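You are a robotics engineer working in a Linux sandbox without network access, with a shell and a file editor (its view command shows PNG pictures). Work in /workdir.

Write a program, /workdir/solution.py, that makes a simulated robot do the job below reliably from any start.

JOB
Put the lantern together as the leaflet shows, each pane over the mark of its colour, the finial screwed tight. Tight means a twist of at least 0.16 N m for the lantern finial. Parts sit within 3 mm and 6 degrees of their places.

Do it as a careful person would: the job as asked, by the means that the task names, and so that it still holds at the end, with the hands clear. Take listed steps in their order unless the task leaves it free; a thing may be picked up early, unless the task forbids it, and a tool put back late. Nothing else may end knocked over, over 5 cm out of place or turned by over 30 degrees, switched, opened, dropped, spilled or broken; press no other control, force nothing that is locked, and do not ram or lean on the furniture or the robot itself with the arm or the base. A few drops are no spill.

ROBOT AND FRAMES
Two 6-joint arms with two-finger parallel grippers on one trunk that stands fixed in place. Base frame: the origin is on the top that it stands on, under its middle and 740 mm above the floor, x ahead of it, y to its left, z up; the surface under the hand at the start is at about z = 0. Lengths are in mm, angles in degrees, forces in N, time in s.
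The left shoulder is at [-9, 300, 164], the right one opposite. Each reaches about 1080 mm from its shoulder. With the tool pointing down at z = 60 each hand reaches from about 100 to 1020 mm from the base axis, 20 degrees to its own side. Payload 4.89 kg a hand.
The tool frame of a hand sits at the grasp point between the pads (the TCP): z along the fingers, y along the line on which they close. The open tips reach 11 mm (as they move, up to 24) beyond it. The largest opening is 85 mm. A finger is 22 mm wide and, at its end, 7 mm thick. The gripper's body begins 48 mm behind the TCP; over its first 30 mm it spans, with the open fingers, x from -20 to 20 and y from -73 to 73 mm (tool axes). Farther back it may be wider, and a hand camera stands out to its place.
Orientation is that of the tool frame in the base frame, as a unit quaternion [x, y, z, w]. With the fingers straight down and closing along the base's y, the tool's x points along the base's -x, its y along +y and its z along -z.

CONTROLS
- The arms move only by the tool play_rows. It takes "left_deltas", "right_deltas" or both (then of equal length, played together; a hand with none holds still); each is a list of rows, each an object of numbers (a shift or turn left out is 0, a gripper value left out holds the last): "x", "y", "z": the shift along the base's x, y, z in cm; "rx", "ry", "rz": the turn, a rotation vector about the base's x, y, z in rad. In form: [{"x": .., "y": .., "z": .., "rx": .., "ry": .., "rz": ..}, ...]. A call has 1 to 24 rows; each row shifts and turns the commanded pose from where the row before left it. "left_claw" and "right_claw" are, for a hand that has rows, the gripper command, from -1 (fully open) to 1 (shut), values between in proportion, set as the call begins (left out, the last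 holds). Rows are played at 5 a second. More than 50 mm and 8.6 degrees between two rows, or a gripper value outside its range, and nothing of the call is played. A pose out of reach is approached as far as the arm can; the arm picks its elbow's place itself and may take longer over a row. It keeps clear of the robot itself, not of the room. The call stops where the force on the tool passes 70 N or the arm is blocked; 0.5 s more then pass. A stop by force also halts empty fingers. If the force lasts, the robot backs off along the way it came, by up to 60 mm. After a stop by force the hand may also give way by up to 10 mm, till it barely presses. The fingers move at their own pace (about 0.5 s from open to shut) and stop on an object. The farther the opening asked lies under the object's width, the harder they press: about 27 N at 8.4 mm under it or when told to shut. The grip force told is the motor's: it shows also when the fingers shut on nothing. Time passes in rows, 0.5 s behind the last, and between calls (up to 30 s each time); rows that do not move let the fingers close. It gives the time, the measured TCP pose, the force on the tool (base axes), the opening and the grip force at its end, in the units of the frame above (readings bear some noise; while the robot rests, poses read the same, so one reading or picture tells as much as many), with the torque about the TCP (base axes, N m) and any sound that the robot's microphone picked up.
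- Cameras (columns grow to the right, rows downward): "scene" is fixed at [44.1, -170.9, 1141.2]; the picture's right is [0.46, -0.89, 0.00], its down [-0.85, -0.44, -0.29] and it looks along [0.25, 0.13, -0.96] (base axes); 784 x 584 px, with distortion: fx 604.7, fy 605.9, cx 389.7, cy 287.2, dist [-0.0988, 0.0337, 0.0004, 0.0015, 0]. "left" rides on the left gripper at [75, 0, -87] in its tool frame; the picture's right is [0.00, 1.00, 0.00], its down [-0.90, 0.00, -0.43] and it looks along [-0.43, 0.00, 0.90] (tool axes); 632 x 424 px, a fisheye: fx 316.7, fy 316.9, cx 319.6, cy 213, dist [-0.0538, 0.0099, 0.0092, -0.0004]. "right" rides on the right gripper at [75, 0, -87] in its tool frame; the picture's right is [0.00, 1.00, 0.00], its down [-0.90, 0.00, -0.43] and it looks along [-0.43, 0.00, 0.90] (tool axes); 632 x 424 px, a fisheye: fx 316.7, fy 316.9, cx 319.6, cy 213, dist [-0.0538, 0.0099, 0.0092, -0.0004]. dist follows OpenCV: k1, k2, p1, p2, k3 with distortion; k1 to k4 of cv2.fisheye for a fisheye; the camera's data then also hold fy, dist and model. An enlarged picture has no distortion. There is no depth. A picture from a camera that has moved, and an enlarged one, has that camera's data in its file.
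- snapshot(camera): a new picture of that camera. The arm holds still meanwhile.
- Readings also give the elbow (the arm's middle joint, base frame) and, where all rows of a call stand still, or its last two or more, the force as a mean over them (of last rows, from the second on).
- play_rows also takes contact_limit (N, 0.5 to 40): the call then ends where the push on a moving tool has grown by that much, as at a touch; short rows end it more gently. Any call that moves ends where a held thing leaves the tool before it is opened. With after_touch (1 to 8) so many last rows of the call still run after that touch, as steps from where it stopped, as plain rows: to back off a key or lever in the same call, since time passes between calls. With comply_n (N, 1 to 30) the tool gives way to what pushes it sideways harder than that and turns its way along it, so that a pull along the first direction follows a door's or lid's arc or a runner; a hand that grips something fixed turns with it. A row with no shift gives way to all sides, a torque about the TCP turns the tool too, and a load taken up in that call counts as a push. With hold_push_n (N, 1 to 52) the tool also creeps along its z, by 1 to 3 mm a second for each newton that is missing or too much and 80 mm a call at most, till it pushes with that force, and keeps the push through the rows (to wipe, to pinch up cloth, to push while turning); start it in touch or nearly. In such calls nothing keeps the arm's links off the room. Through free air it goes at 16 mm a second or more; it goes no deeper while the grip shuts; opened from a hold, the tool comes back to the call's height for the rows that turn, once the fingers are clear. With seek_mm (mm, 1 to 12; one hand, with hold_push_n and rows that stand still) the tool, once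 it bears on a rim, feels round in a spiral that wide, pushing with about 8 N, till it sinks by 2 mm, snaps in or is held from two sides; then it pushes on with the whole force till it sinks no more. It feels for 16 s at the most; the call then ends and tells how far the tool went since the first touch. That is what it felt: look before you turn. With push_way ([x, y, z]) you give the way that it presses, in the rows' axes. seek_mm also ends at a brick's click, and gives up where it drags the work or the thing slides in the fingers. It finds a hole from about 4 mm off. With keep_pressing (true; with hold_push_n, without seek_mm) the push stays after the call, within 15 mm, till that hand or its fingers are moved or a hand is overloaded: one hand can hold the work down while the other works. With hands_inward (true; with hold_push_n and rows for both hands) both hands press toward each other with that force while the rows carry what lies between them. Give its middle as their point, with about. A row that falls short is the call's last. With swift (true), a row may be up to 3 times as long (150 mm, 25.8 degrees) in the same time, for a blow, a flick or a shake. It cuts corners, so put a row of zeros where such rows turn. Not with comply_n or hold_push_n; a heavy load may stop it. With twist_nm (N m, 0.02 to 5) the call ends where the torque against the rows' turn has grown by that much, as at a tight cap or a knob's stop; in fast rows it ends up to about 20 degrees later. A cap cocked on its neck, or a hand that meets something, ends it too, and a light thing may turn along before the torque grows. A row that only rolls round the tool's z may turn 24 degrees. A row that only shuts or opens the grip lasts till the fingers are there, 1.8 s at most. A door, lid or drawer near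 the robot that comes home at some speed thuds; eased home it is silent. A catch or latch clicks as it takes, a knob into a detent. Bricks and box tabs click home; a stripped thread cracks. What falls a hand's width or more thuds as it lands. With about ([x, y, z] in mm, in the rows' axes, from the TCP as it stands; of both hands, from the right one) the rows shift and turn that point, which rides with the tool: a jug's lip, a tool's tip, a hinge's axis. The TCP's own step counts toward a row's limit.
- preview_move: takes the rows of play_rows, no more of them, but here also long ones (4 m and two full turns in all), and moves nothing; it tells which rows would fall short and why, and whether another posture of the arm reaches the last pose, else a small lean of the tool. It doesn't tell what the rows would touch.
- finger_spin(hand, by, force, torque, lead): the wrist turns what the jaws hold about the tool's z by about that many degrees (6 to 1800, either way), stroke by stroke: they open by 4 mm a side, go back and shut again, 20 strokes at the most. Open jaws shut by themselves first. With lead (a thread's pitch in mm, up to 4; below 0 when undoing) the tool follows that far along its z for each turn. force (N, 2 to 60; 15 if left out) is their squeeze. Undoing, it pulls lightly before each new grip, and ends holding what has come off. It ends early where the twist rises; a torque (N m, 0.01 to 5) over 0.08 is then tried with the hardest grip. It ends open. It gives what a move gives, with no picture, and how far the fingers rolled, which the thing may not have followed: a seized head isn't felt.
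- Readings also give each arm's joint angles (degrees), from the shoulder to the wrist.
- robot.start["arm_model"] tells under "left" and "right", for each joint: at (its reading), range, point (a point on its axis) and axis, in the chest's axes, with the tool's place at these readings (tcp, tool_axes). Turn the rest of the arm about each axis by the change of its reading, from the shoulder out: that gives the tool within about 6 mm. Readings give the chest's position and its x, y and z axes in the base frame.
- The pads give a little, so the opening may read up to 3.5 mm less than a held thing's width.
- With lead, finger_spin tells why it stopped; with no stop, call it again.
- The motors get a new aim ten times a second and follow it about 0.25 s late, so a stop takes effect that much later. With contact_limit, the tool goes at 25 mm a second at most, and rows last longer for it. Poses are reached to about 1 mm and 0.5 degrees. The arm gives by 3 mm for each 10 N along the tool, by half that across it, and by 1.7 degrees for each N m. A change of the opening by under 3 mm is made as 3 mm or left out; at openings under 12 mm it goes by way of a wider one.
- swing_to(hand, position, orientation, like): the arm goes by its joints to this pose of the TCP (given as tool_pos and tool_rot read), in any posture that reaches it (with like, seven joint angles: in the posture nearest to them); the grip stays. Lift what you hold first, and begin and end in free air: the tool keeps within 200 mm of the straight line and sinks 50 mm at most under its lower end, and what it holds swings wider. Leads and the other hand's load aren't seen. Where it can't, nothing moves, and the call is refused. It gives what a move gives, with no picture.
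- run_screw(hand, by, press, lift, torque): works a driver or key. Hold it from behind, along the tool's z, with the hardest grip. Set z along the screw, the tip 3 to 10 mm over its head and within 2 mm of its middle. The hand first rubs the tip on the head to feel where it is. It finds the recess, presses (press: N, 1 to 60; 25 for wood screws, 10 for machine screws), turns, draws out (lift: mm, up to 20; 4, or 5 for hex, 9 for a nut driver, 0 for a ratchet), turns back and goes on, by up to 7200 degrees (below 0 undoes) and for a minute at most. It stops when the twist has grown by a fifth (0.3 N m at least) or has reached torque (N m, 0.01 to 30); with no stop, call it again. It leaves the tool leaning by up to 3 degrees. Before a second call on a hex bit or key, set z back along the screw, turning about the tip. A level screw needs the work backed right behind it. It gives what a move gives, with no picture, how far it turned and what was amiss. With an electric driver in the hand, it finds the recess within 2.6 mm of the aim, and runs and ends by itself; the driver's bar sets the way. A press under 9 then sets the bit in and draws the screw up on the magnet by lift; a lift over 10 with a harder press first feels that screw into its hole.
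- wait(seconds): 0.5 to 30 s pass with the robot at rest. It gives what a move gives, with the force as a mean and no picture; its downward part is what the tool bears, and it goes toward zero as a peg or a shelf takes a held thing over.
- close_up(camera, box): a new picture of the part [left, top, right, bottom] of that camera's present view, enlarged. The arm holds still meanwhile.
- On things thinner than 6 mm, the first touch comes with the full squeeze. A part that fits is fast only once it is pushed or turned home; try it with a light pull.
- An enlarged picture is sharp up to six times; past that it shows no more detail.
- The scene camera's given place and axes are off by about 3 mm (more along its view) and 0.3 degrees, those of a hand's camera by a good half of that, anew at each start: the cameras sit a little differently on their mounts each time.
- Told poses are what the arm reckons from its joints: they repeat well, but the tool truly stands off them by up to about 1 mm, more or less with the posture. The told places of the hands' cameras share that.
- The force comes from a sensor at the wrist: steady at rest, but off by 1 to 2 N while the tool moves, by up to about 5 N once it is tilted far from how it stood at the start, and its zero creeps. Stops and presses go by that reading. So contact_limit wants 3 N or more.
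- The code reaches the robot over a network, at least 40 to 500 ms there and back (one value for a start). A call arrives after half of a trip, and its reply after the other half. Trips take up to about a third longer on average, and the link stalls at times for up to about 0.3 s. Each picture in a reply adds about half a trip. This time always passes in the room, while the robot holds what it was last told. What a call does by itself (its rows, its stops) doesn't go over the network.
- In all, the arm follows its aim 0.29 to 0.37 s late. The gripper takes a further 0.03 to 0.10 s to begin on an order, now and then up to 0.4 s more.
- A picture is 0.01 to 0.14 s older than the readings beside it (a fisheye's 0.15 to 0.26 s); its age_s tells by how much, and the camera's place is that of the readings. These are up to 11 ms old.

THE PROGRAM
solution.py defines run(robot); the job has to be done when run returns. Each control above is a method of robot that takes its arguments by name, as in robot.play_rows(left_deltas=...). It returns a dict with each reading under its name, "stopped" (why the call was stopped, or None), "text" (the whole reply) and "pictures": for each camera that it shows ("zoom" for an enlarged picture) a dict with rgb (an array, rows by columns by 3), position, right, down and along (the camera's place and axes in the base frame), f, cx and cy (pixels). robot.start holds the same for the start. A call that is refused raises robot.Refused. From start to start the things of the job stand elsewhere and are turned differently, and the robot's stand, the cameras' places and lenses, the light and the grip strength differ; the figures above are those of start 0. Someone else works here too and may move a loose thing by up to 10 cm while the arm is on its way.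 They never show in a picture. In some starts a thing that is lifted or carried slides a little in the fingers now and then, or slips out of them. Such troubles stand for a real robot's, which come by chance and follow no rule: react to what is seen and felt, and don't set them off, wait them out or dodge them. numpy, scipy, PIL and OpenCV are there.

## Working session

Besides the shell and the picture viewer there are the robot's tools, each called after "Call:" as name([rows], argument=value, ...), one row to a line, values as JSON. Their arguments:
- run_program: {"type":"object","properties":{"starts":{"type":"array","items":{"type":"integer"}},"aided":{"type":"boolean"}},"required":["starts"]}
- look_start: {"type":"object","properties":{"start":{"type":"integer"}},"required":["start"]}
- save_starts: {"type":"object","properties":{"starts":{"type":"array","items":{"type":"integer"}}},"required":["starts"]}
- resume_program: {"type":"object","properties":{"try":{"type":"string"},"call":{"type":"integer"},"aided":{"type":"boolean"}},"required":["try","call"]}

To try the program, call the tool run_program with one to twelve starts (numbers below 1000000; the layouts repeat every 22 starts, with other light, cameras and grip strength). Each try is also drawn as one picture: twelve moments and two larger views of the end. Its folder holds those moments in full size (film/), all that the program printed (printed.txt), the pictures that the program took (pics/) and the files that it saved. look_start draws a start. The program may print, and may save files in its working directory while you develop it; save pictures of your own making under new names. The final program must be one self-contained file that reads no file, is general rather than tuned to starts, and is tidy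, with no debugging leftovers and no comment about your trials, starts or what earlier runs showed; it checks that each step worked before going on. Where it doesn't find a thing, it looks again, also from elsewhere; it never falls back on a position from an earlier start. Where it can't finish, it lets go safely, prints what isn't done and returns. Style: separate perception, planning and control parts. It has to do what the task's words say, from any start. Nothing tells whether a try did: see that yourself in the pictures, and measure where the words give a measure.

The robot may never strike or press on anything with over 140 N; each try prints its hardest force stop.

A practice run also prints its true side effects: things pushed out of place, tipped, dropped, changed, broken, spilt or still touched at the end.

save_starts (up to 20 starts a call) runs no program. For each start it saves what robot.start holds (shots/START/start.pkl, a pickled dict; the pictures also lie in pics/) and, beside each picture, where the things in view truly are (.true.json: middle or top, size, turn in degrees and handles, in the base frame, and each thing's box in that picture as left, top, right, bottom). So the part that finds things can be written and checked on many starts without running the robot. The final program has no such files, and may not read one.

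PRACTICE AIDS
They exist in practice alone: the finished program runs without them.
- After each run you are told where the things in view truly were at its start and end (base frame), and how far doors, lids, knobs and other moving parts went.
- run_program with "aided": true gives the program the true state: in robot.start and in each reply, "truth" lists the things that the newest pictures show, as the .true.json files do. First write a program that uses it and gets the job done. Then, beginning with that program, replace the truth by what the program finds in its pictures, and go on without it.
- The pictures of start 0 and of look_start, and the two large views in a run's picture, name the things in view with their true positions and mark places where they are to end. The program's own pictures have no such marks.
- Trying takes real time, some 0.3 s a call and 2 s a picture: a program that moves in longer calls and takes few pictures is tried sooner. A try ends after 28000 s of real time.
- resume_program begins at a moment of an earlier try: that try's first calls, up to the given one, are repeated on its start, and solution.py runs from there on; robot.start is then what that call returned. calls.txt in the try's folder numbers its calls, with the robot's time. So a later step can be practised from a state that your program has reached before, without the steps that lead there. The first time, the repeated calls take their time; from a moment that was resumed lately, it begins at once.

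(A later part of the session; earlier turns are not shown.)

```bash
cd /workdir && cat src/a_geometry.py src/b_parts.py
```

```text
"""Assemble the glazed lantern: cup, candle, eight panes, roof, dome and finial.

Lengths are in mm, angles in degrees; a pose is a 4 x 4 matrix in the base frame.
"""
import functools
import itertools
import operator
from dataclasses import dataclass, field

import cv2
import numpy as np
from scipy import ndimage, optimize
from scipy.spatial.transform import Rotation


# ============================================================================ geometry

UP = np.array([0.0, 0.0, 1.0])


def unit(v):
    v = np.asarray(v, float)
    return v / np.maximum(np.linalg.norm(v, axis=-1, keepdims=True), 1e-9)


def shift(x=0.0, y=0.0, z=0.0):
    pose = np.eye(4)
    pose[:3, 3] = x, y, z
    return pose


def turn(axis, degrees):
    pose = np.eye(4)
    pose[:3, :3] = Rotation.from_euler(axis, degrees, degrees=True).as_matrix()
    return pose


def twist(step):
    """The pose, or poses, of a shift and a rotation vector in degrees: six numbers each."""
    step = np.asarray(step, float)
    pose = np.zeros(step.shape[:-1] + (4, 4))
    pose[..., :3, :3] = Rotation.from_rotvec(step[..., 3:], degrees=True).as_matrix()
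    pose[..., :3, 3] = step[..., :3]
    pose[..., 3, 3] = 1.0
    return pose


def untwist(pose):
    return np.r_[pose[:3, 3], Rotation.from_matrix(pose[:3, :3]).as_rotvec(degrees=True)]


def inverse(pose):
    return np.linalg.inv(pose)


def carry(pose, points):
    """Points given in the frame of a pose (or of each of several), in the outer frame."""
    return np.asarray(points, float) @ np.swapaxes(pose[..., :3, :3], -1, -2) + pose[..., None, :3, 3]


def heading(pose, column=0):
    return np.degrees(np.arctan2(pose[1, column], pose[0, column]))


def lean(pose):
    """The angle between a pose's z axis and the vertical."""
    return np.degrees(np.arccos(np.clip(pose[2, 2], -1.0, 1.0)))


def wrap(degrees, period=360.0):
    return (degrees + period / 2) % period - period / 2


def flat_distance(a, b):
    return float(np.hypot(*(a[:2, 3] - b[:2, 3])))


def blend(start, goal, step=45.0, angle=8.0):
    """Poses along the straight way from start (left out) to goal."""
    move = goal[:3, 3] - start[:3, 3]
    spin = Rotation.from_matrix(goal[:3, :3] @ start[:3, :3].T).as_rotvec(degrees=True)
    count = int(max(1, np.ceil(np.linalg.norm(move) / step), np.ceil(np.linalg.norm(spin) / angle)))
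    share = np.arange(1, count + 1)[:, None] / count
    poses = twist(np.hstack([start[:3, 3] + share * move, share * spin]))
    poses[:, :3, :3] = poses[:, :3, :3] @ start[:3, :3]
    return poses


class Solids:
    """A set of boxes and upright cylinders, for distances and lines of sight."""

    def __init__(self, poses=(), halves=(), rounds=()):
        self.poses = np.reshape(poses, (-1, 4, 4))
        self.halves = np.reshape(halves, (-1, 3)).astype(float)
        self.rounds = np.array(rounds, bool)

    @classmethod
    def box(cls, pose, x, y, z):
        """The box that spans the ranges x, y and z in the frame of the pose."""
        spans = np.array([x, y, z], float)
        return cls(pose @ shift(*spans.mean(1)), np.ptp(spans, axis=1) / 2, [False])

    @classmethod
    def cylinder(cls, pose, radius, z):
        return cls(pose @ shift(z=np.mean(z)), (radius, radius, np.ptp(z) / 2), [True])

    def __add__(self, other):
        return Solids(np.concatenate([self.poses, other.poses]), np.concatenate([self.halves, other.halves]),
                      np.concatenate([self.rounds, other.rounds]))

    def at(self, pose):
        return Solids(pose @ self.poses, self.halves, self.rounds)

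    def _local(self, points):
        return (points.reshape(1, -1, 3) - self.poses[:, None, :3, 3]) @ self.poses[:, :3, :3]

    def _gaps(self, points):
        local = self._local(points)
        gaps = np.abs(local) - self.halves[:, None]
        gaps[self.rounds, :, 0] = np.hypot(local[self.rounds, :, 0], local[self.rounds, :, 1]) - self.halves[self.rounds, :1]
        gaps[self.rounds, :, 1] = -np.inf
        return np.sqrt((np.maximum(gaps, 0.0) ** 2).sum(-1)) + np.minimum(gaps.max(-1), 0.0)

    def distance(self, points):
        """The distance of each point from the nearest solid, below zero inside one."""
        return self._gaps(points).min(0, initial=np.inf).reshape(points.shape[:-1])

    def top(self, point, radius):
        """The height of the highest solid within a radius of the vertical through a point."""
        tops = self.poses[:, 2, 3] + (np.abs(self.poses[:, 2, :3]) * self.halves).sum(1)
        line = np.c_[np.tile(point[:2], (30, 1)), np.linspace(0, 290, 30)]
        return float(tops[self._gaps(line).min(1) < radius].max(initial=0.0))

    def hide(self, points, eye):
        """Which of the points have a solid between them and the eye."""
        start = self._local(eye)
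        way = self._local(points) - start + 1e-9
        ends = (np.array([-1.0, 1.0])[:, None, None, None] * self.halves[:, None] - start) / way
        enter, leave = ends.min(0).max(-1), np.minimum(ends.max(0).min(-1), 1.0)
        flat = (way[..., :2] ** 2).sum(-1)
        nearest = -(start[..., :2] * way[..., :2]).sum(-1) / flat
        chord = nearest ** 2 - ((start[..., :2] ** 2).sum(-1) - self.halves[:, :1] ** 2) / flat
        chord = np.where(self.rounds[:, None], np.sign(chord) * np.sqrt(np.abs(chord)), np.inf)
        return (np.maximum(np.maximum(enter, nearest - chord), 0.0) < np.minimum(leave, nearest + chord)).any(0)


@dataclass
class Edges:
    """Short pieces of a surface's edges: middles, vectors, the normals on both sides, and which are sharp."""
    points: np.ndarray
    vectors: np.ndarray
    normals: np.ndarray
    sharp: np.ndarray

    @classmethod
    def cut(cls, starts, ends, normals, sharp, spacing):
        counts = np.ceil(np.linalg.norm(ends - starts, axis=1) / spacing).astype(int)
        edge = np.repeat(np.arange(len(counts)), counts)
        vectors = (ends - starts)[edge] / counts[edge, None]
        piece = np.arange(len(edge)) - (np.cumsum(counts) - counts)[edge] + 0.5
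        return cls(starts[edge] + piece[:, None] * vectors, vectors, normals[edge], sharp[edge])

    @classmethod
    def skin(cls, rings, spacing=1.5):
        """The edges of the surface through rings of corners, each anticlockwise, from the bottom up."""
        onward = np.roll(rings, -1, axis=1)
        cap = np.broadcast_to(UP, rings[:1].shape)
        faces = np.concatenate([-cap, unit(np.cross(onward[1:] - rings[:-1], rings[1:] - onward[:-1])), cap])
        normals = np.concatenate([np.stack([faces[:-1], faces[1:]], -2),
                                  np.stack([np.roll(faces, 1, axis=1), faces], -2)[1:-1]])
        sharp = (normals[..., 0, :] * normals[..., 1, :]).sum(-1) < 0.85
        sharp[[0, len(rings) - 1]] = True
        return cls.cut(np.concatenate([rings, rings[:-1]]).reshape(-1, 3), np.concatenate([onward, rings[1:]]).reshape(-1, 3),
                       normals.reshape(-1, 2, 3), sharp.ravel(), spacing)

    @classmethod
    def lathe(cls, profile, facets=72):
        """The edges of a turned part, from its (radius, height) profile; with few facets, radii are apothems."""
        bearings = (np.arange(facets) + 0.5) * 2 * np.pi / facets
        around = np.stack([np.cos(bearings), np.sin(bearings), 0 * bearings], -1) / np.cos(np.pi / facets)
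        return cls.skin(np.array([r * around + z * UP for r, z in profile]))

    @classmethod
    def block(cls, x, y, z, spacing=1.0):
        return cls.skin(np.array([[(x, -y, h), (x, y, h), (-x, y, h), (-x, -y, h)] for h in (0, z)], float), spacing)

    @classmethod
    def marking(cls, corners, spacing=1.5):
        """The outline of a flat patch, its corners anticlockwise as seen."""
        corners = np.array(corners, float)
        normal = unit(np.cross(corners[1] - corners[0], corners[2] - corners[1]))
        return cls.cut(corners, np.roll(corners, -1, axis=0), np.tile(normal, (len(corners), 2, 1)),
                       np.ones(len(corners), bool), spacing)

    def __add__(self, other):
        return Edges(*(np.concatenate(pair) for pair in zip(vars(self).values(), vars(other).values())))

    def __mul__(self, weight):
        return Edges(self.points, self.vectors * weight, self.normals, self.sharp)

    def __getitem__(self, chosen):
        return Edges(*(values[chosen] for values in vars(self).values()))

    def at(self, pose):
        return Edges(carry(pose, self.points), self.vectors @ pose[:3, :3].T, self.normals @ pose[:3, :3].T, self.sharp)

    def facing(self, eye):
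        """The pieces that show from there: sharp edges at the front, and the outline."""
        front = ((eye - self.points)[:, None] * self.normals).sum(-1) > 0
        return self[np.where(self.sharp, front.any(1), front[:, 0] != front[:, 1])]


def together(shapes):
    return functools.reduce(operator.add, shapes)


def eightfold(shape):
    """A shape and its copies at every 45 degrees about z."""
    return together(shape.at(turn("z", 45 * k)) for k in range(8))


# ============================================================================ the parts

PANE_COLOURS = ("red", "yellow", "green", "blue")    # the leaflet's order
MARK_COLOURS = ("green", "blue", "red", "yellow") * 2    # anticlockwise from the frame's x axis
HERE = shift()


@dataclass(eq=False)
class Kind:
    """A kind of thing, in its own frame: the origin under its middle, z up as it is fitted."""
    name: str
    size: tuple    # width, height
    edges: Edges
    paint: dict    # colour: points that show it
    solids: Solids
    core: Solids = field(default_factory=Solids)    # what hides its own edges
    period: float = 0.0    # the turn about z after which it looks the same; 0 for turned parts
    pitches: tuple = (0,)    # how far it can be tipped over and lie still

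    def resting(self, pitch):
        """Its pose on the table with its middle over the origin."""
        width, height = self.size
        return shift(z=(width if pitch == 90 else height) / 2) @ turn("y", pitch) @ shift(z=-height / 2)

    def stances(self):
        """The ways in which it can rest there, close enough together for a search."""
        step = min(10.0, 700 / max(self.size)) if self.period != 360 else 5.0
        return np.array([turn("z", yaw) @ self.resting(pitch) for pitch in self.pitches
                         for yaw in np.arange(0, 360 if pitch == 90 else self.period or 1, step)])


def inside(radius, low, high):
    """Points spread through an upright cylinder."""
    around = np.radians(np.arange(0, 360, 60))
    return np.array([(radius * np.cos(a + z), radius * np.sin(a + z), z) for z in np.linspace(low, high, 4) for a in around])


def spread(x, y, z):
    return np.array(list(itertools.product(x, y, z)), float)


def disc(along, across):
    around = np.radians(np.arange(0, 360, 15))
    return Edges.marking(np.stack([along * np.cos(around), across * np.sin(around), 0 * around], -1))


def rectangle(x, y, spacing=1.5):
    return Edges.marking([(x[0], y[0], 0), (x[1], y[0], 0), (x[1], y[1], 0), (x[0], y[1], 0)], spacing)


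def stack(*tiers):
    """Upright cylinders, each given by its radius and its top."""
    return together(Solids.cylinder(HERE, radius, (0, top)) for radius, top in tiers)


def frame_kind():
    posts = eightfold(together(Solids.box(HERE, (57, 67), lips, (24, 116)) for lips in ((16, 27), (-27, -16))))
    spots = spread((41, 51), (-9, 0, 9), [24])
    paint = {colour: np.vstack([carry(turn("z", 45 * k + half), spots) for half in (0, 180)])
             for k, colour in enumerate(MARK_COLOURS[:4])}
    marks = eightfold(rectangle((37, 55), (-15, 15)).at(shift(z=24)))
    return Kind("frame", (160, 116), marks, paint, posts + stack((84, 23), (22.8, 33)), posts, 180)


def roof_kind():
    dots = eightfold(disc(1.95, 2.5).at(shift(52.7, 0, 27.7) @ turn("y", 35.4)))
    edges = Edges.lathe([(72.8, 13.2), (20.7, 50.2)], 8) + dots * 2 + Edges.lathe([(20, 52), (20, 75)])
    paint = np.vstack([inside(30, 15, 40), inside(58, 12, 16)])
    return Kind("roof", (150, 121), edges, {"brass": paint},
                stack((79, 25), (61, 38), (41, 50), (20, 75), (4, 121)), stack((19, 74)), 45)


def leaflet_kind():
    sheet = shift(0, -96, 0) @ turn("x", 63.2)
    paint = carry(sheet, spread(np.linspace(-200, 200, 11), np.linspace(10, 287, 8), [0]))
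    solids = (Solids.box(sheet, (-210, 210), (0, 297), (-4, 0)) + Solids.box(HERE, (-210, 210), (38, 97), (0, 265))
              + Solids.box(HERE, (-210, 210), (-30, 38), (0, 130)))
    return Kind("leaflet", (420, 265), rectangle((-210, 210), (0, 297), 8).at(sheet), {"white": paint}, solids, period=360)


def rack_kind():
    bars = together(rectangle((-34, 34), bar) for bar in ((-92, -75), (-69, -27), (-21, 21), (27, 69), (75, 92)))
    paint = spread((-28, 0, 28), (-84, -58, -38, -10, 10, 38, 58, 84), [28])
    return Kind("rack", (184, 28), bars.at(shift(z=28)), {"wood": paint},
                Solids.box(HERE, (-34, 34), (-92, 92), (0, 28)), period=180)


def pane_kind(colour):
    edges = Edges.block(20, 2, 91)
    across = np.abs(edges.vectors[:, 1]) > 0
    return Kind(f"{colour} pane", (40, 91), edges[~across] + edges[across] * 5,
                {colour: spread((-15, -5, 5, 15), [0], (75, 85, 90.5))},
                Solids.box(HERE, (-20, 20), (-2, 2), (0, 91)), period=180)


def dome_kind():
    profile = [(12, 0), (18, 3), (21.6, 6), (24, 10), (25.1, 14), (24.3, 17), (21.6, 22), (18.4, 26), (14, 30), (8.7, 34)]
    skin = Edges.lathe(profile)
    holes = disc(4.55, 4.55).at(shift(z=34)) + disc(4.55, 4.55).at(turn("y", 180))
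    return Kind("dome", (50, 34), skin[~skin.sharp] + holes * 3, {"copper": inside(13, 8, 22)},
                stack((25.3, 24), (17, 34)), pitches=(0, 180))


FRAME, ROOF, LEAFLET, RACK, DOME = frame_kind(), roof_kind(), leaflet_kind(), rack_kind(), dome_kind()
PANES = {colour: pane_kind(colour) for colour in PANE_COLOURS}
CUP = Kind("cup", (36, 30), Edges.lathe([(18, 0), (18, 30), (14.8, 30)]), {"grey": inside(10, 8, 28)},
           stack((18, 30)), pitches=(0, 90, 180))
CANDLE = Kind("candle", (26, 66), Edges.lathe([(13, 0), (13, 66)]) + Edges.lathe([(0.7, 66), (0.7, 71)]) * 2,
              {"wax": inside(7, 20, 66)}, stack((13, 66)), Solids.cylinder(HERE, 12, (1, 65)), pitches=(0, 90))
FINIAL = Kind("finial", (26, 39.5), Edges.lathe([(12.4, 0), (13, 1.2), (13, 16), (6, 21.5), (8, 28.5), (0.3, 39.5)]),
              {"brass": np.vstack([inside(6, 4, 13), inside(2, 20, 30)])}, stack((13, 18), (8, 39.5)),
              Solids.cylinder(HERE, 12, (1, 16)) + Solids.cylinder(HERE, 5, (16, 31)), pitches=(0, 90))
RACK_SLOTS = [shift(0, y, 12) for y in (-72, -24, 24, 72)]


@dataclass(eq=False)
class Thing:
    kind: Kind
    pose: np.ndarray
    held: bool = False

    def solids(self):
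        return self.kind.solids.at(self.pose)

    def middle(self):
        return (self.pose @ shift(z=self.kind.size[1] / 2))[:3, 3]
```

```bash
cd /workdir && cat src/c_vision.py
```

```text
# ============================================================================ perception: pictures

def band(values, low, high, soft):
    return np.clip(np.minimum(values - low, high - values) / soft + 0.5, 0.0, 1.0)


class Camera:
    """Where a picture was taken from, and its lens."""

    def __init__(self, picture, pose=None):
        if pose is None:
            pose = shift(*picture["position"])
            pose[:3, :3] = Rotation.from_matrix(np.array([picture[k] for k in ("right", "down", "along")]).T).as_matrix()
        self.pose, self.eye = pose, pose[:3, 3]
        self.focal = np.array([picture["f"], picture.get("fy", picture["f"])])
        self.centre = np.array([picture["cx"], picture["cy"]])
        self.fisheye = picture["dist"] if picture.get("model") == "fisheye" else None
        self.size = np.array(picture["rgb"].shape[1::-1])

    def project(self, points):
        local = (points - self.eye) @ self.pose[:3, :3]
        if self.fisheye is None:
            return local[..., :2] / np.maximum(local[..., 2:], 1e-3) * self.focal + self.centre
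        off = np.hypot(local[..., :1], local[..., 1:2]) + 1e-9
        angle = np.minimum(np.arctan2(off, local[..., 2:]), 1.5)
        return local[..., :2] / off * angle * np.polyval([*self.fisheye[::-1], 1.0], angle ** 2) * self.focal + self.centre

    def shows(self, pixels):
        framed = ((pixels > 2) & (pixels < self.size - 3)).all(-1)
        return framed if self.fisheye is None else framed & (np.linalg.norm(pixels - self.centre, axis=-1) < 312)

    def scale(self, point):
        """Pixels to the mm at a point."""
        return self.focal[0] / np.linalg.norm(point - self.eye)


class View(Camera):
    """A picture with its colours and edges, and what stands in the way in it."""

    HUES = {"red": (-25, 12, 0.42), "yellow": (43, 65, 0.5), "green": (85, 180, 0.25), "blue": (-150, -115, 0.25),
            "brass": (31, 52, 0.55), "copper": (10, 28, 0.45), "wood": (22, 44, 0.28)}

    def __init__(self, picture, pose, grey, balls=np.zeros((0, 4))):
        super().__init__(picture, pose)
        self.balls = balls[np.linalg.norm(balls[:, :3] - self.eye, axis=1) > balls[:, 3] + 5]
        balanced = picture["rgb"].astype(np.float32) * (0.4 / grey).astype(np.float32)
        self.hsv = cv2.cvtColor(cv2.GaussianBlur(balanced, (0, 0), 0.8), cv2.COLOR_RGB2HSV)
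        self.lab = cv2.cvtColor(np.clip(balanced, 0, 1), cv2.COLOR_RGB2Lab) * np.float32([1.0, 1.5, 1.5])
        self.slopes, self.noise = self._slopes(cv2.GaussianBlur(self.lab, (0, 0), 1.2))
        self.colour = functools.cache(self._colour)

    @staticmethod
    def _slopes(picture):
        slopes = [cv2.Sobel(picture, cv2.CV_32F, dx, 1 - dx, scale=0.125) for dx in (1, 0)]
        return slopes, max(2.5 * np.percentile(np.sqrt((slopes[0] ** 2 + slopes[1] ** 2).sum(-1)), 25), 0.3)

    def _colour(self, name):
        """For each pixel, how well it has that colour, from 0 to 1."""
        hue, saturation, value = np.moveaxis(self.hsv, -1, 0)
        if name == "white":
            return band(value, 0.5, 9, 0.1) * band(saturation, -1, 0.3, 0.1)
        if name == "wax":
            return band(value, 0.3, 9, 0.2) * band(saturation, -1, 0.36, 0.1)
        if name == "grey":
            return band(saturation * value, -1, 0.13, 0.08)
        if name == "glint":
            contrast = np.abs(self.lab[..., 0] - cv2.medianBlur(self.lab[..., 0].astype(np.uint8), 41))
            return self.colour("grey") * np.clip(contrast / 12 - 0.15, 0, 1)
        if name == "marks":
            return np.minimum(3 * sum(self.colour(mark) for mark in ("red", "green", "blue")), 1) + self.colour("brass")
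        low, high, least = self.HUES[name]
        return band(wrap(hue - (low + high) / 2), (low - high) / 2, (high - low) / 2, 6) * band(saturation, least, 2, 0.12)

    def grain(self, coarseness):
        """The directions of the edges, as doubled angles, in a picture that many times smaller."""
        small = cv2.resize(self.lab, None, fx=1 / coarseness, fy=1 / coarseness, interpolation=cv2.INTER_AREA)
        (across, down), noise = self._slopes(cv2.GaussianBlur(small, (0, 0), 0.7))
        power = (across ** 2 + down ** 2).sum(-1) + max(2 * noise, 1.5) ** 2
        return np.stack([(across ** 2 - down ** 2).sum(-1), 2 * (across * down).sum(-1)], -1) / power[..., None]

    def at(self, picture, pixels, coarseness=1.0):
        """A picture's values at the nearest pixels; zero outside it."""
        index = np.clip((pixels + 0.5) / coarseness, 0, np.array(picture.shape[1::-1]) - 1).astype(int)
        values = picture[index[..., 1], index[..., 0]]
        values[~self.shows(pixels)] = 0
        return values

    def open_to(self, points, solids):
        """Which points are in the picture with nothing in front of them."""
        way = points - self.eye
        centres = self.balls[:, :3] - self.eye
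        lengths = (way ** 2).sum(-1, keepdims=True)
        along = way @ centres.T
        share = np.clip(along / lengths, 0, 1)
        behind_ball = (centres ** 2).sum(-1) - 2 * share * along + share ** 2 * lengths < self.balls[:, 3] ** 2
        return self.shows(self.project(points)) & ~behind_ball.any(1) & ~solids.hide(points - 1.5 * unit(way), self.eye)

    def edge_offsets(self, pixels, normals, reach):
        """How far along each normal the nearest clear edge lies, in pixels; NaN where there is none."""
        steps = np.linspace(-reach, reach, int(2 * reach) | 1)
        places = (pixels[:, None] + steps[:, None] * normals[:, None]).astype(np.float32)
        across, down = (cv2.remap(slope, places, None, cv2.INTER_LINEAR) for slope in self.slopes)
        x, y = normals.T[:, :, None, None]
        strength = np.linalg.norm(across * x + down * y, axis=-1)
        middle, before, after = strength[:, 1:-1], strength[:, :-2], strength[:, 2:]
        peaks = (middle > before) & (middle >= after) & (middle > self.noise)
        peaks &= middle > 1.5 * np.linalg.norm(down * x - across * y, axis=-1)[:, 1:-1]
        merit = peaks * middle / (middle + 4 * self.noise) * np.exp(-(steps[1:-1] / reach) ** 2)
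        best = np.arange(len(pixels)), merit.argmax(1)
        between = (after - before)[best] / np.maximum(2 * (2 * middle - before - after)[best], 1e-6)
        return np.where(peaks[best], steps[1:-1][best[1]] + between * (steps[1] - steps[0]), np.nan)


# ============================================================================ perception: fitting the parts' shapes

class Trace:
    """The edges of a kind that show in a view at a pose, as points evenly spread over the picture."""

    def __init__(self, view, kind, pose, screen, count):
        edges = kind.edges.at(pose).facing(view.eye)
        ways = view.project(edges.points + edges.vectors / 2) - view.project(edges.points - edges.vectors / 2)
        lengths = np.cumsum(np.linalg.norm(ways, axis=1))
        chosen = np.searchsorted(lengths, (np.arange(count) + 0.5) / count * lengths[-1])
        chosen = chosen[view.open_to(edges.points[chosen], screen + kind.core.at(pose))]
        self.view, self.share = view, len(chosen) / count
        self.length = self.share * lengths[-1] / view.scale(pose[:3, 3])
        self.points = carry(inverse(pose), edges.points[chosen])
        self.pixels = view.project(edges.points[chosen])
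        self.normals = unit(ways[chosen]) @ np.array([[0.0, 1.0], [-1.0, 0.0]])

    def snap(self, reach):
        """Moves the points onto the picture's edges within reach (pixels), and drops those that find none."""
        offsets = self.view.edge_offsets(self.pixels, self.normals, reach) if len(self.points) else np.zeros(0)
        self.count, found = len(offsets), np.isfinite(offsets)
        self.pixels = (self.pixels + offsets[:, None] * self.normals)[found]
        self.points, self.normals = self.points[found], self.normals[found]
        return self

    def misses(self, pose):
        return ((self.view.project(carry(pose, self.points)) - self.pixels) * self.normals).sum(-1)


def settle(misses, start, spreads, tolerance):
    """The numbers, each within about its spread of zero, that make most of the misses small."""
    free = np.flatnonzero(spreads)
    numbers = np.array(start, float)
    for _ in range(4):
        now = misses(numbers)
        slopes = np.stack([(misses(numbers + 0.01 * np.eye(len(numbers))[k]) - now) / 0.01 for k in free], -1)
        weights = 0.15 / (1 + (now / tolerance) ** 2) ** 2 / tolerance ** 2
        prior = np.asarray(spreads, float)[free] ** -2
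        numbers[free] -= np.linalg.solve(slopes.T * weights @ slopes + np.diag(prior),
                                         slopes.T @ (weights * now) + prior * numbers[free])
    return numbers


@dataclass
class Fit:
    kind: Kind
    pose: np.ndarray
    support: float    # the share of the edges in sight that the picture bears out
    paint: float    # how well the colours agree
    share: float    # the share of the edges that is in sight
    merit: float

    @property
    def good(self):
        return self.support > 0.5 and self.paint > 0.4 and self.share > 0.25


def painted(view, kind, poses, screen):
    """How well the colours agree, for poses that lie close together."""
    agreement = []
    for colour, points in kind.paint.items():
        placed = carry(poses, points)
        agreement.append(view.at(view.colour(colour), view.project(placed[:, view.open_to(placed[len(poses) // 2], screen)])))
    agreement = np.hstack(agreement)
    return agreement.sum(1) / max(agreement.shape[1], 3)


def refine(view, kind, pose, axes, spreads, screen, reach=3.0):
    """Fits a pose that is right to about reach (mm); it may shift along and turn about the axes by the spreads."""
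    def moved(numbers):
        return axes @ twist(numbers) @ local

    local, numbers = inverse(axes) @ pose, np.zeros(6)
    scale = view.scale(pose[:3, 3])
    close = max(1.2, 0.3 * scale)
    for pixels in np.geomspace(max(reach * scale, 3 * close), 2.5 * close, 4):
        trace = Trace(view, kind, moved(numbers), screen, 320).snap(pixels)
        numbers = settle(lambda n: trace.misses(moved(n)), numbers, spreads, pixels / 2.5)
    pose = moved(numbers)
    support = (np.abs(trace.misses(pose)) < close).sum() / max(trace.count, 1)
    paint = painted(view, kind, pose[None], screen + kind.core.at(pose) if kind is FRAME else screen)[0]
    return Fit(kind, pose, support, paint, trace.share, (support - 0.4) * trace.length * (0.2 + paint))


def search(view, kind, stances, radius, screen, rise=0.7):
    """The best fit of a kind that rests in one of the stances, shifted by up to the radius."""
    step = max(radius / 12, 1.0)
    shifts = np.tile(HERE, (25 * 25, 1, 1))
    shifts[:, :3, 3] = np.roll(spread(np.arange(-12, 13) * step, np.arange(-12, 13) * step, [0]), 0, axis=1)
    coarseness = max(1.0, step * view.scale(stances[0][:3, 3]) / 1.3)
    grain = view.grain(coarseness)
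    leads = []
    for stance in stances:
        trace = Trace(view, kind, stance, screen, 90)
        across, down = trace.normals.T
        poses = shifts @ stance
        found = view.at(grain, view.project(carry(poses, trace.points)), coarseness)
        edges = (found[..., 0] * (across ** 2 - down ** 2) + found[..., 1] * 2 * across * down).sum(1) / max(len(down), 40)
        scores = (edges + 0.1) * (painted(view, kind, poses, screen) + 0.2)
        leads.append((scores.max(), poses[scores.argmax()]))
    leads.sort(key=lambda lead: -lead[0])
    fits = [refine(view, kind, pose, shift(*Thing(kind, pose).middle()), (8, 8, rise, 0, 0, 8), screen, 1.5 * step + 1)
            for _, pose in leads[:4]]
    return max(fits, key=lambda fit: fit.merit)


HINTS = {FRAME: ("marks", 110), ROOF: ("brass", 110), RACK: ("wood", 70), LEAFLET: ("white", 200),
         CUP: ("glint", 28), CANDLE: ("white", 22), DOME: ("copper", 36), FINIAL: ("brass", 20)}


def hints(view, kind, screen):
    """Points where a wide view has a patch of the kind's colour and size, the clearest first."""
    colour, size = HINTS[kind]
    cell = 4.0
    height = np.vstack(list(kind.paint.values()))[:, 2].mean()
    cells = np.stack([*np.meshgrid(np.arange(-100, 780, cell), np.arange(-950, 950, cell)), ], -1)
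    cells = np.dstack([cells, np.full(cells.shape[:2], height)])
    painted_cells = view.at(view.colour(colour), view.project(cells))
    width = size / cell
    clear = ndimage.gaussian_filter(painted_cells, width / 3) - ndimage.gaussian_filter(painted_cells, width)
    peaks = (clear == ndimage.maximum_filter(clear, int(width))) & (clear > 0.1)
    points = cells[peaks][np.argsort(-clear[peaks])]
    return points[view.open_to(points, screen)], np.sort(clear[peaks])[::-1][view.open_to(points, screen)]
```

```bash
cd /workdir && cat src/d_arm.py src/e_room.py src/f_control.py
```

```text
# ============================================================================ planning: the arms

FINGERS_DOWN = np.diag([-1.0, 1.0, -1.0, 1.0])
FULL_OPENING = 85.0


def finger_reach(opening):
    """How far the finger tips reach beyond the TCP."""
    return np.sqrt(57.5 ** 2 - (opening / 2 - 5.5) ** 2) - 33.0


def hand_balls(opening):
    """Balls (x, y, z, radius) in the tool frame that fill the hand."""
    tip, pad = finger_reach(opening), opening / 2
    balls = [(0, 0, z, 42) for z in (-285, -242, -200, -160)]
    balls += [(0, 0, -122, 39), (83, 0, -101, 22), (55, 0, -118, 12), (-42, 0, -103, 27), (0, 0, -70, 24)]
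    for side in (-1, 1):
        balls += [(x, side * (pad + 3.5), tip - 4, 4) for x in (-7, 7)]
        balls += [(x, side * (pad + 6), tip - z, 7) for x in (-4.5, 4.5) for z in (13, 24, 35)]
        balls += [(0, side * (pad + 16), tip - 50, 16), (0, side * (pad / 2 + 35), -58, 16), (0, side * 55, -80, 17)]
    return np.array(balls, float)


class Arm:
    """Closed-form kinematics of one arm, elbow up, and the balls that fill its links."""

    UPPER, FORE, OFFSET, WRIST, TOOL = 425.0, 392.0, 134.0, 100.0, 242.0

    def __init__(self, model, chest):
        self.base = np.array(model["point"][0]) + chest
        self.side = np.sign(self.base[1])
        self.limits = np.delete(np.array(model["range"]), 2, axis=0)

    def _plane(self, first_joint):
        bearing = np.radians(-self.side * first_joint)
        ahead = np.stack([np.cos(bearing), np.sin(bearing), 0 * bearing], -1)
        return ahead, self.side * np.cross(ahead, UP)

    def joints(self, poses):
        """The joint angles for tool poses; NaN where a pose is out of reach."""
        tool_x, tool_z = poses[..., :3, 0], poses[..., :3, 2]
        wrist = poses[..., :3, 3] - self.TOOL * tool_z - self.base
        with np.errstate(invalid="ignore"):
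            out = np.sqrt(wrist[..., 0] ** 2 + wrist[..., 1] ** 2 - self.OFFSET ** 2)
            pan = -self.side * np.arctan2(wrist[..., 1], wrist[..., 0]) - np.arctan2(self.OFFSET, out)
            ahead, inward = self._plane(np.degrees(pan))
            link = unit(self.side * np.cross(inward, tool_z))
            link_out, link_up = (link * ahead).sum(-1), link[..., 2]
            r, z = out - self.WRIST * link_out, wrist[..., 2] - self.WRIST * link_up
            elbow = np.arccos((r * r + z * z - self.UPPER ** 2 - self.FORE ** 2) / (2 * self.UPPER * self.FORE))
            lift = np.arctan2(r, z) - np.arctan2(self.FORE * np.sin(elbow), self.UPPER + self.FORE * np.cos(elbow))
            pitch = lift + elbow + np.arctan2(link_up, link_out)
            swing = np.arccos(np.clip((tool_z * inward).sum(-1), -1.0, 1.0))
            roll = np.arctan2(self.side * (tool_x * np.cross(tool_z, link)).sum(-1), -(tool_x * link).sum(-1))
        middle = self.limits.mean(1)
        return wrap(np.degrees(np.stack([pan, lift, elbow, pitch, swing, roll], -1)) - middle) + middle

    def _chain(self, joints):
        ahead, inward = self._plane(joints[..., 0])
        _, lift, elbow, pitch, swing, roll = np.moveaxis(np.radians(joints), -1, 0)[..., None]
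        upper = self.UPPER * (np.sin(lift) * ahead + np.cos(lift) * UP)
        fore = self.FORE * (np.sin(lift + elbow) * ahead + np.cos(lift + elbow) * UP)
        link = np.cos(pitch - lift - elbow) * ahead + np.sin(pitch - lift - elbow) * UP
        tool_z = np.cos(swing) * inward + np.sin(swing) * self.side * np.cross(link, inward)
        tool_x = -np.cos(roll) * link + np.sin(roll) * self.side * np.cross(tool_z, link)
        poses = np.zeros(joints.shape[:-1] + (4, 4))
        poses[..., :3, :3] = np.stack([tool_x, np.cross(tool_z, tool_x), tool_z], -1)
        poses[..., :3, 3] = self.base + upper + fore + self.OFFSET * inward + self.WRIST * link + self.TOOL * tool_z
        poses[..., 3, 3] = 1.0
        return poses, np.stack([upper, fore, inward, link], -2)

    def poses(self, joints):
        return self._chain(joints)[0]

    # Shares of the upper arm and forearm, mm inward, mm along the wrist link, radius.
    LINK_BALLS = np.array(
        [(0, 0, w, 0, r) for w, r in ((0, 60), (45, 60), (90, 62), (134, 87), (158, 62))]
        + [(s, 0, 138, 0, 54) for s in np.linspace(0.15, 0.88, 7)]
        + [(1, 0, w, 0, 60) for w in (0, 50, 100, 155)]
        + [(1, s, 7, 0, 42) for s in np.linspace(0.15, 0.9, 7)]
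        + [(1, 1, w, 0, 43) for w in (-10, 35, 80)]
        + [(1, 1, 134, a, 43) for a in (-15, 40)], float)

    def balls(self, joints, hand):
        """Centres and radii of the balls of the links, then of the given balls of the hand."""
        poses, vectors = self._chain(joints)
        centres = np.concatenate([self.base + self.LINK_BALLS[:, :4] @ vectors, carry(poses, hand[:, :3])], -2)
        return centres, np.r_[self.LINK_BALLS[:, 4], hand[:, 3]]


# ============================================================================ planning: ways through the room

SIDES = ("left", "right")
WALL_X = 740.0
JOINT_MARGIN = 4.0


def other(side):
    return SIDES[1 - SIDES.index(side)]


@dataclass
class Reach:
    """How a hand moves: its opening, the balls of what it carries and the things it may touch."""
    opening: float = FULL_OPENING
    load: np.ndarray = field(default_factory=lambda: np.zeros((0, 4)))
    touches: tuple = ()

    def balls(self):
        return np.vstack([hand_balls(self.opening), self.load])


class Room:
    """Everything that the arms have to keep clear of, and ways that do so."""

    SHOULDER, UPPER_ARM, FOREARM = 5, 12, 23    # where these end among an arm's balls

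    def __init__(self, start):
        chest = np.array(start["chest position"])
        self.arms = {side: Arm(start["arm_model"][side], chest) for side in SIDES}
        self.things = []
        self.unseen = Solids()
        self.trunk = (Solids.cylinder(shift(), 50, (0, 90)) + Solids.box(shift(), (-120, 66), (-32, 32), (75, 125))
                      + Solids.cylinder(shift(-20, 0, 100) @ turn("y", -12.8), 26, (0, 690))
                      + Solids.box(shift(), (-210, -60), (-70, 70), (750, 1100)))
        for arm in self.arms.values():
            foot = shift(*arm.base[:2])
            self.trunk += Solids.cylinder(foot, 76, (0, 60)) + Solids.cylinder(foot, 61, (0, 232))

    def solids(self, without=()):
        return sum((thing.solids() for thing in self.things if thing not in without), self.unseen)

    def clearance(self, side, joints, reach):
        """For each posture, the room to spare from things, the table and the robot's own body."""
        arm = self.arms[side]
        usable = ((joints > arm.limits[:, 0] + JOINT_MARGIN) & (joints < arm.limits[:, 1] - JOINT_MARGIN)).all(-1)
        usable &= (joints[:, 2] > 12) & (joints[:, 2] < 156) & (np.abs(joints[:, 4] - 90) < 68)
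        spare = np.full(len(joints), -np.inf)
        if not usable.any():
            return spare
        centres, radii = arm.balls(joints[usable], reach.balls())
        links = len(arm.LINK_BALLS)
        carried = self.solids(without=[thing for thing in self.things if thing.held])
        gaps = np.concatenate([carried.distance(centres[:, :links]) - 8,
                               self.solids(reach.touches).distance(centres[:, links:]) - 3], 1) - radii
        gaps[:, :self.SHOULDER] += 5
        gaps = np.minimum(gaps, WALL_X - centres[..., 0] - radii)
        gaps = np.minimum(gaps, np.where(radii > 10, centres[..., 2] - radii - 4, np.inf))
        far = slice(self.SHOULDER, None)
        gaps[:, far] = np.minimum(gaps[:, far], self.trunk.distance(centres[:, far]) - radii[far] - 14)
        own = self._between(centres[:, :self.UPPER_ARM], radii[:self.UPPER_ARM],
                            centres[:, self.FOREARM:], radii[self.FOREARM:])
        spare[usable] = np.minimum(gaps.min(1), own - 28)
        return spare

    @staticmethod
    def _between(centres, radii, other_centres, other_radii):
        squares = ((centres ** 2).sum(-1)[..., None] + (other_centres ** 2).sum(-1)[..., None, :]
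                   - 2 * centres @ np.swapaxes(other_centres, -1, -2))
        return (np.sqrt(np.maximum(squares, 0.0)) - radii[:, None] - other_radii).min((-1, -2))

    def from_other(self, side, joints, reach, other_joints):
        """For each posture, the room to spare from the other arm in the given posture."""
        return self._between(*self.arms[side].balls(joints, reach.balls()),
                             *self.arms[other(side)].balls(other_joints, hand_balls(FULL_OPENING))) - 25

    def straight(self, side, start, goal, step=20.0):
        """The postures along a straight move of the tool, both ends included."""
        joints = self.arms[side].joints(np.concatenate([start[None], blend(start, goal, step)]))
        if np.nanmax(np.abs(np.diff(joints, axis=0)), initial=0.0) > 60:
            joints[-1] = np.nan
        return joints

    def _swing(self, side, start, goal):
        """The postures along a move by the joints, at most one row apart."""
        poses = self.arms[side].poses(np.linspace(start, goal, 21))
        steps = inverse(poses[:-1]) @ poses[1:]
        rows = np.maximum(np.linalg.norm(steps[:, :3, 3], axis=1) / 44,
                          np.degrees(Rotation.from_matrix(steps[:, :3, :3]).magnitude()) / 7.6) + 1e-6
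        along = np.r_[0.0, np.cumsum(rows)]
        share = np.interp(np.linspace(0, along[-1], int(np.ceil(along[-1])) + 1), along, np.linspace(0, 1, 21))
        return start + share[:, None] * (goal - start)

    def _detours(self, side, start, goal):
        """Lists of postures to pass between two others, the short ways first."""
        arm = self.arms[side]
        ends = arm.poses(np.array([start, goal]))
        yield []
        for height in ends[:, 2, 3].max() + np.array([0, 40, 90, 160, 250]):
            raised = ends.copy()
            raised[:, 2, 3] = height
            yield list(arm.joints(raised))
        for height, out in itertools.product((330, 450, 580), (400, 280, 560)):
            raised = ends.copy()
            raised[:, 2, 3] = np.maximum(np.minimum(raised[:, 2, 3] + 100, height), raised[:, 2, 3])
            first, last = arm.joints(raised)
            drawn_in = self.posture(side, 0, out, height)
            yield [first] + [np.r_[end[0], drawn_in[1:5], end[5]] for end in (first, last)] + [last]
            yield [np.r_[end[0], drawn_in[1:5], end[5]] for end in (start, goal)]

    def posture(self, side, pan, out, height):
        """Fingers down, that far out and high, with the first joint at pan and the last at zero."""
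        arm = self.arms[side]
        joints = arm.joints(shift(arm.base[0] + out, arm.base[1] - arm.side * arm.OFFSET, height) @ FINGERS_DOWN)
        return np.r_[pan, joints[1:]]

    def route(self, side, start, goal, reach, other_joints=None):
        """Postures that lead from start to goal clear of everything, or None."""
        def spare(joints):
            room = self.clearance(side, joints, reach)
            if other_joints is not None:
                room = np.minimum(room, self.from_other(side, joints, reach, other_joints))
            return room

        at_start, at_goal = spare(np.array([start, goal]))
        if not at_goal > 0:
            return None
        for wanted in (25.0, 6.0):
            for vias in self._detours(side, start, goal):
                corners = [start, *vias, goal]
                if np.isnan(corners).any():
                    continue
                way = np.concatenate([self._swing(side, a, b)[1:] for a, b in zip(corners, corners[1:])
                                      if np.abs(a - b).max() > 0.2] or [goal[None]])
                fine = np.stack([(np.vstack([start, way[:-1]]) + way) / 2, way], 1).reshape(-1, 6)
                count = np.arange(1, len(fine) + 1)
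                needed = np.minimum(wanted, np.minimum(at_start - 2 + 3 * count, at_goal - 2 + 3 * (count[::-1] - 1)))
                if (spare(fine) > needed).all():
                    return way
        return None


# ============================================================================ control

class Stuck(Exception):
    """A step that cannot be carried out as things stand."""


class Hands:
    """The robot's controls, in poses instead of rows."""

    def __init__(self, robot):
        self.robot = robot
        self.reading = robot.start

    def pose(self, side):
        pose = shift(*self.reading[f"{side}_tool_pos"])
        pose[:3, :3] = Rotation.from_quat(self.reading[f"{side}_tool_rot"]).as_matrix()
        return pose

    def joints(self, side):
        return np.delete(np.array(self.reading[f"{side}_joint angles"], float), 2)

    def opening(self, side):
        return float(self.reading[f"{side}_width"])

    def force(self, side):
        return np.array(self.reading[f"{side}_force"], float)

    def torque(self, side):
        return np.array(self.reading[f"{side}_ft_torque"], float)

    def _rows(self, side, poses):
        poses = np.concatenate([self.pose(side)[None], poses])
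        shifts = np.diff(poses[:, :3, 3], axis=0) / 10
        turns = Rotation.from_matrix(poses[1:, :3, :3] @ np.swapaxes(poses[:-1, :3, :3], 1, 2)).as_rotvec()
        return [dict(zip(("x", "y", "z", "rx", "ry", "rz"), map(float, row))) for row in np.hstack([shifts, turns])]

    def play(self, side, rows, opening=None, **options):
        """Plays rows and tells why they were stopped, if they were."""
        if opening is not None:
            options[f"{side}_claw"] = float(np.clip(1 - opening / 42.5, -1, 1))
        self.reading = self.robot.play_rows(**{f"{side}_deltas": rows}, **options)
        return self.reading["stopped"]

    def follow(self, side, poses, opening=None, **options):
        for first in range(0, len(poses), 22):
            batch = poses[first:first + 22]
            batch = np.concatenate([blend(self.pose(side), batch[0], 48.0, 8.4), batch[1:]])[:24]
            stopped = self.play(side, self._rows(side, batch), opening, **options)
            if stopped:
                return stopped
        return None

    def move(self, side, goal, step=45.0, opening=None, **options):
        return self.follow(side, blend(self.pose(side), goal, step), opening, **options)

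    def grip(self, side, opening, rows=3):
        self.play(side, [{}] * rows, opening)
        return self.opening(side)
```

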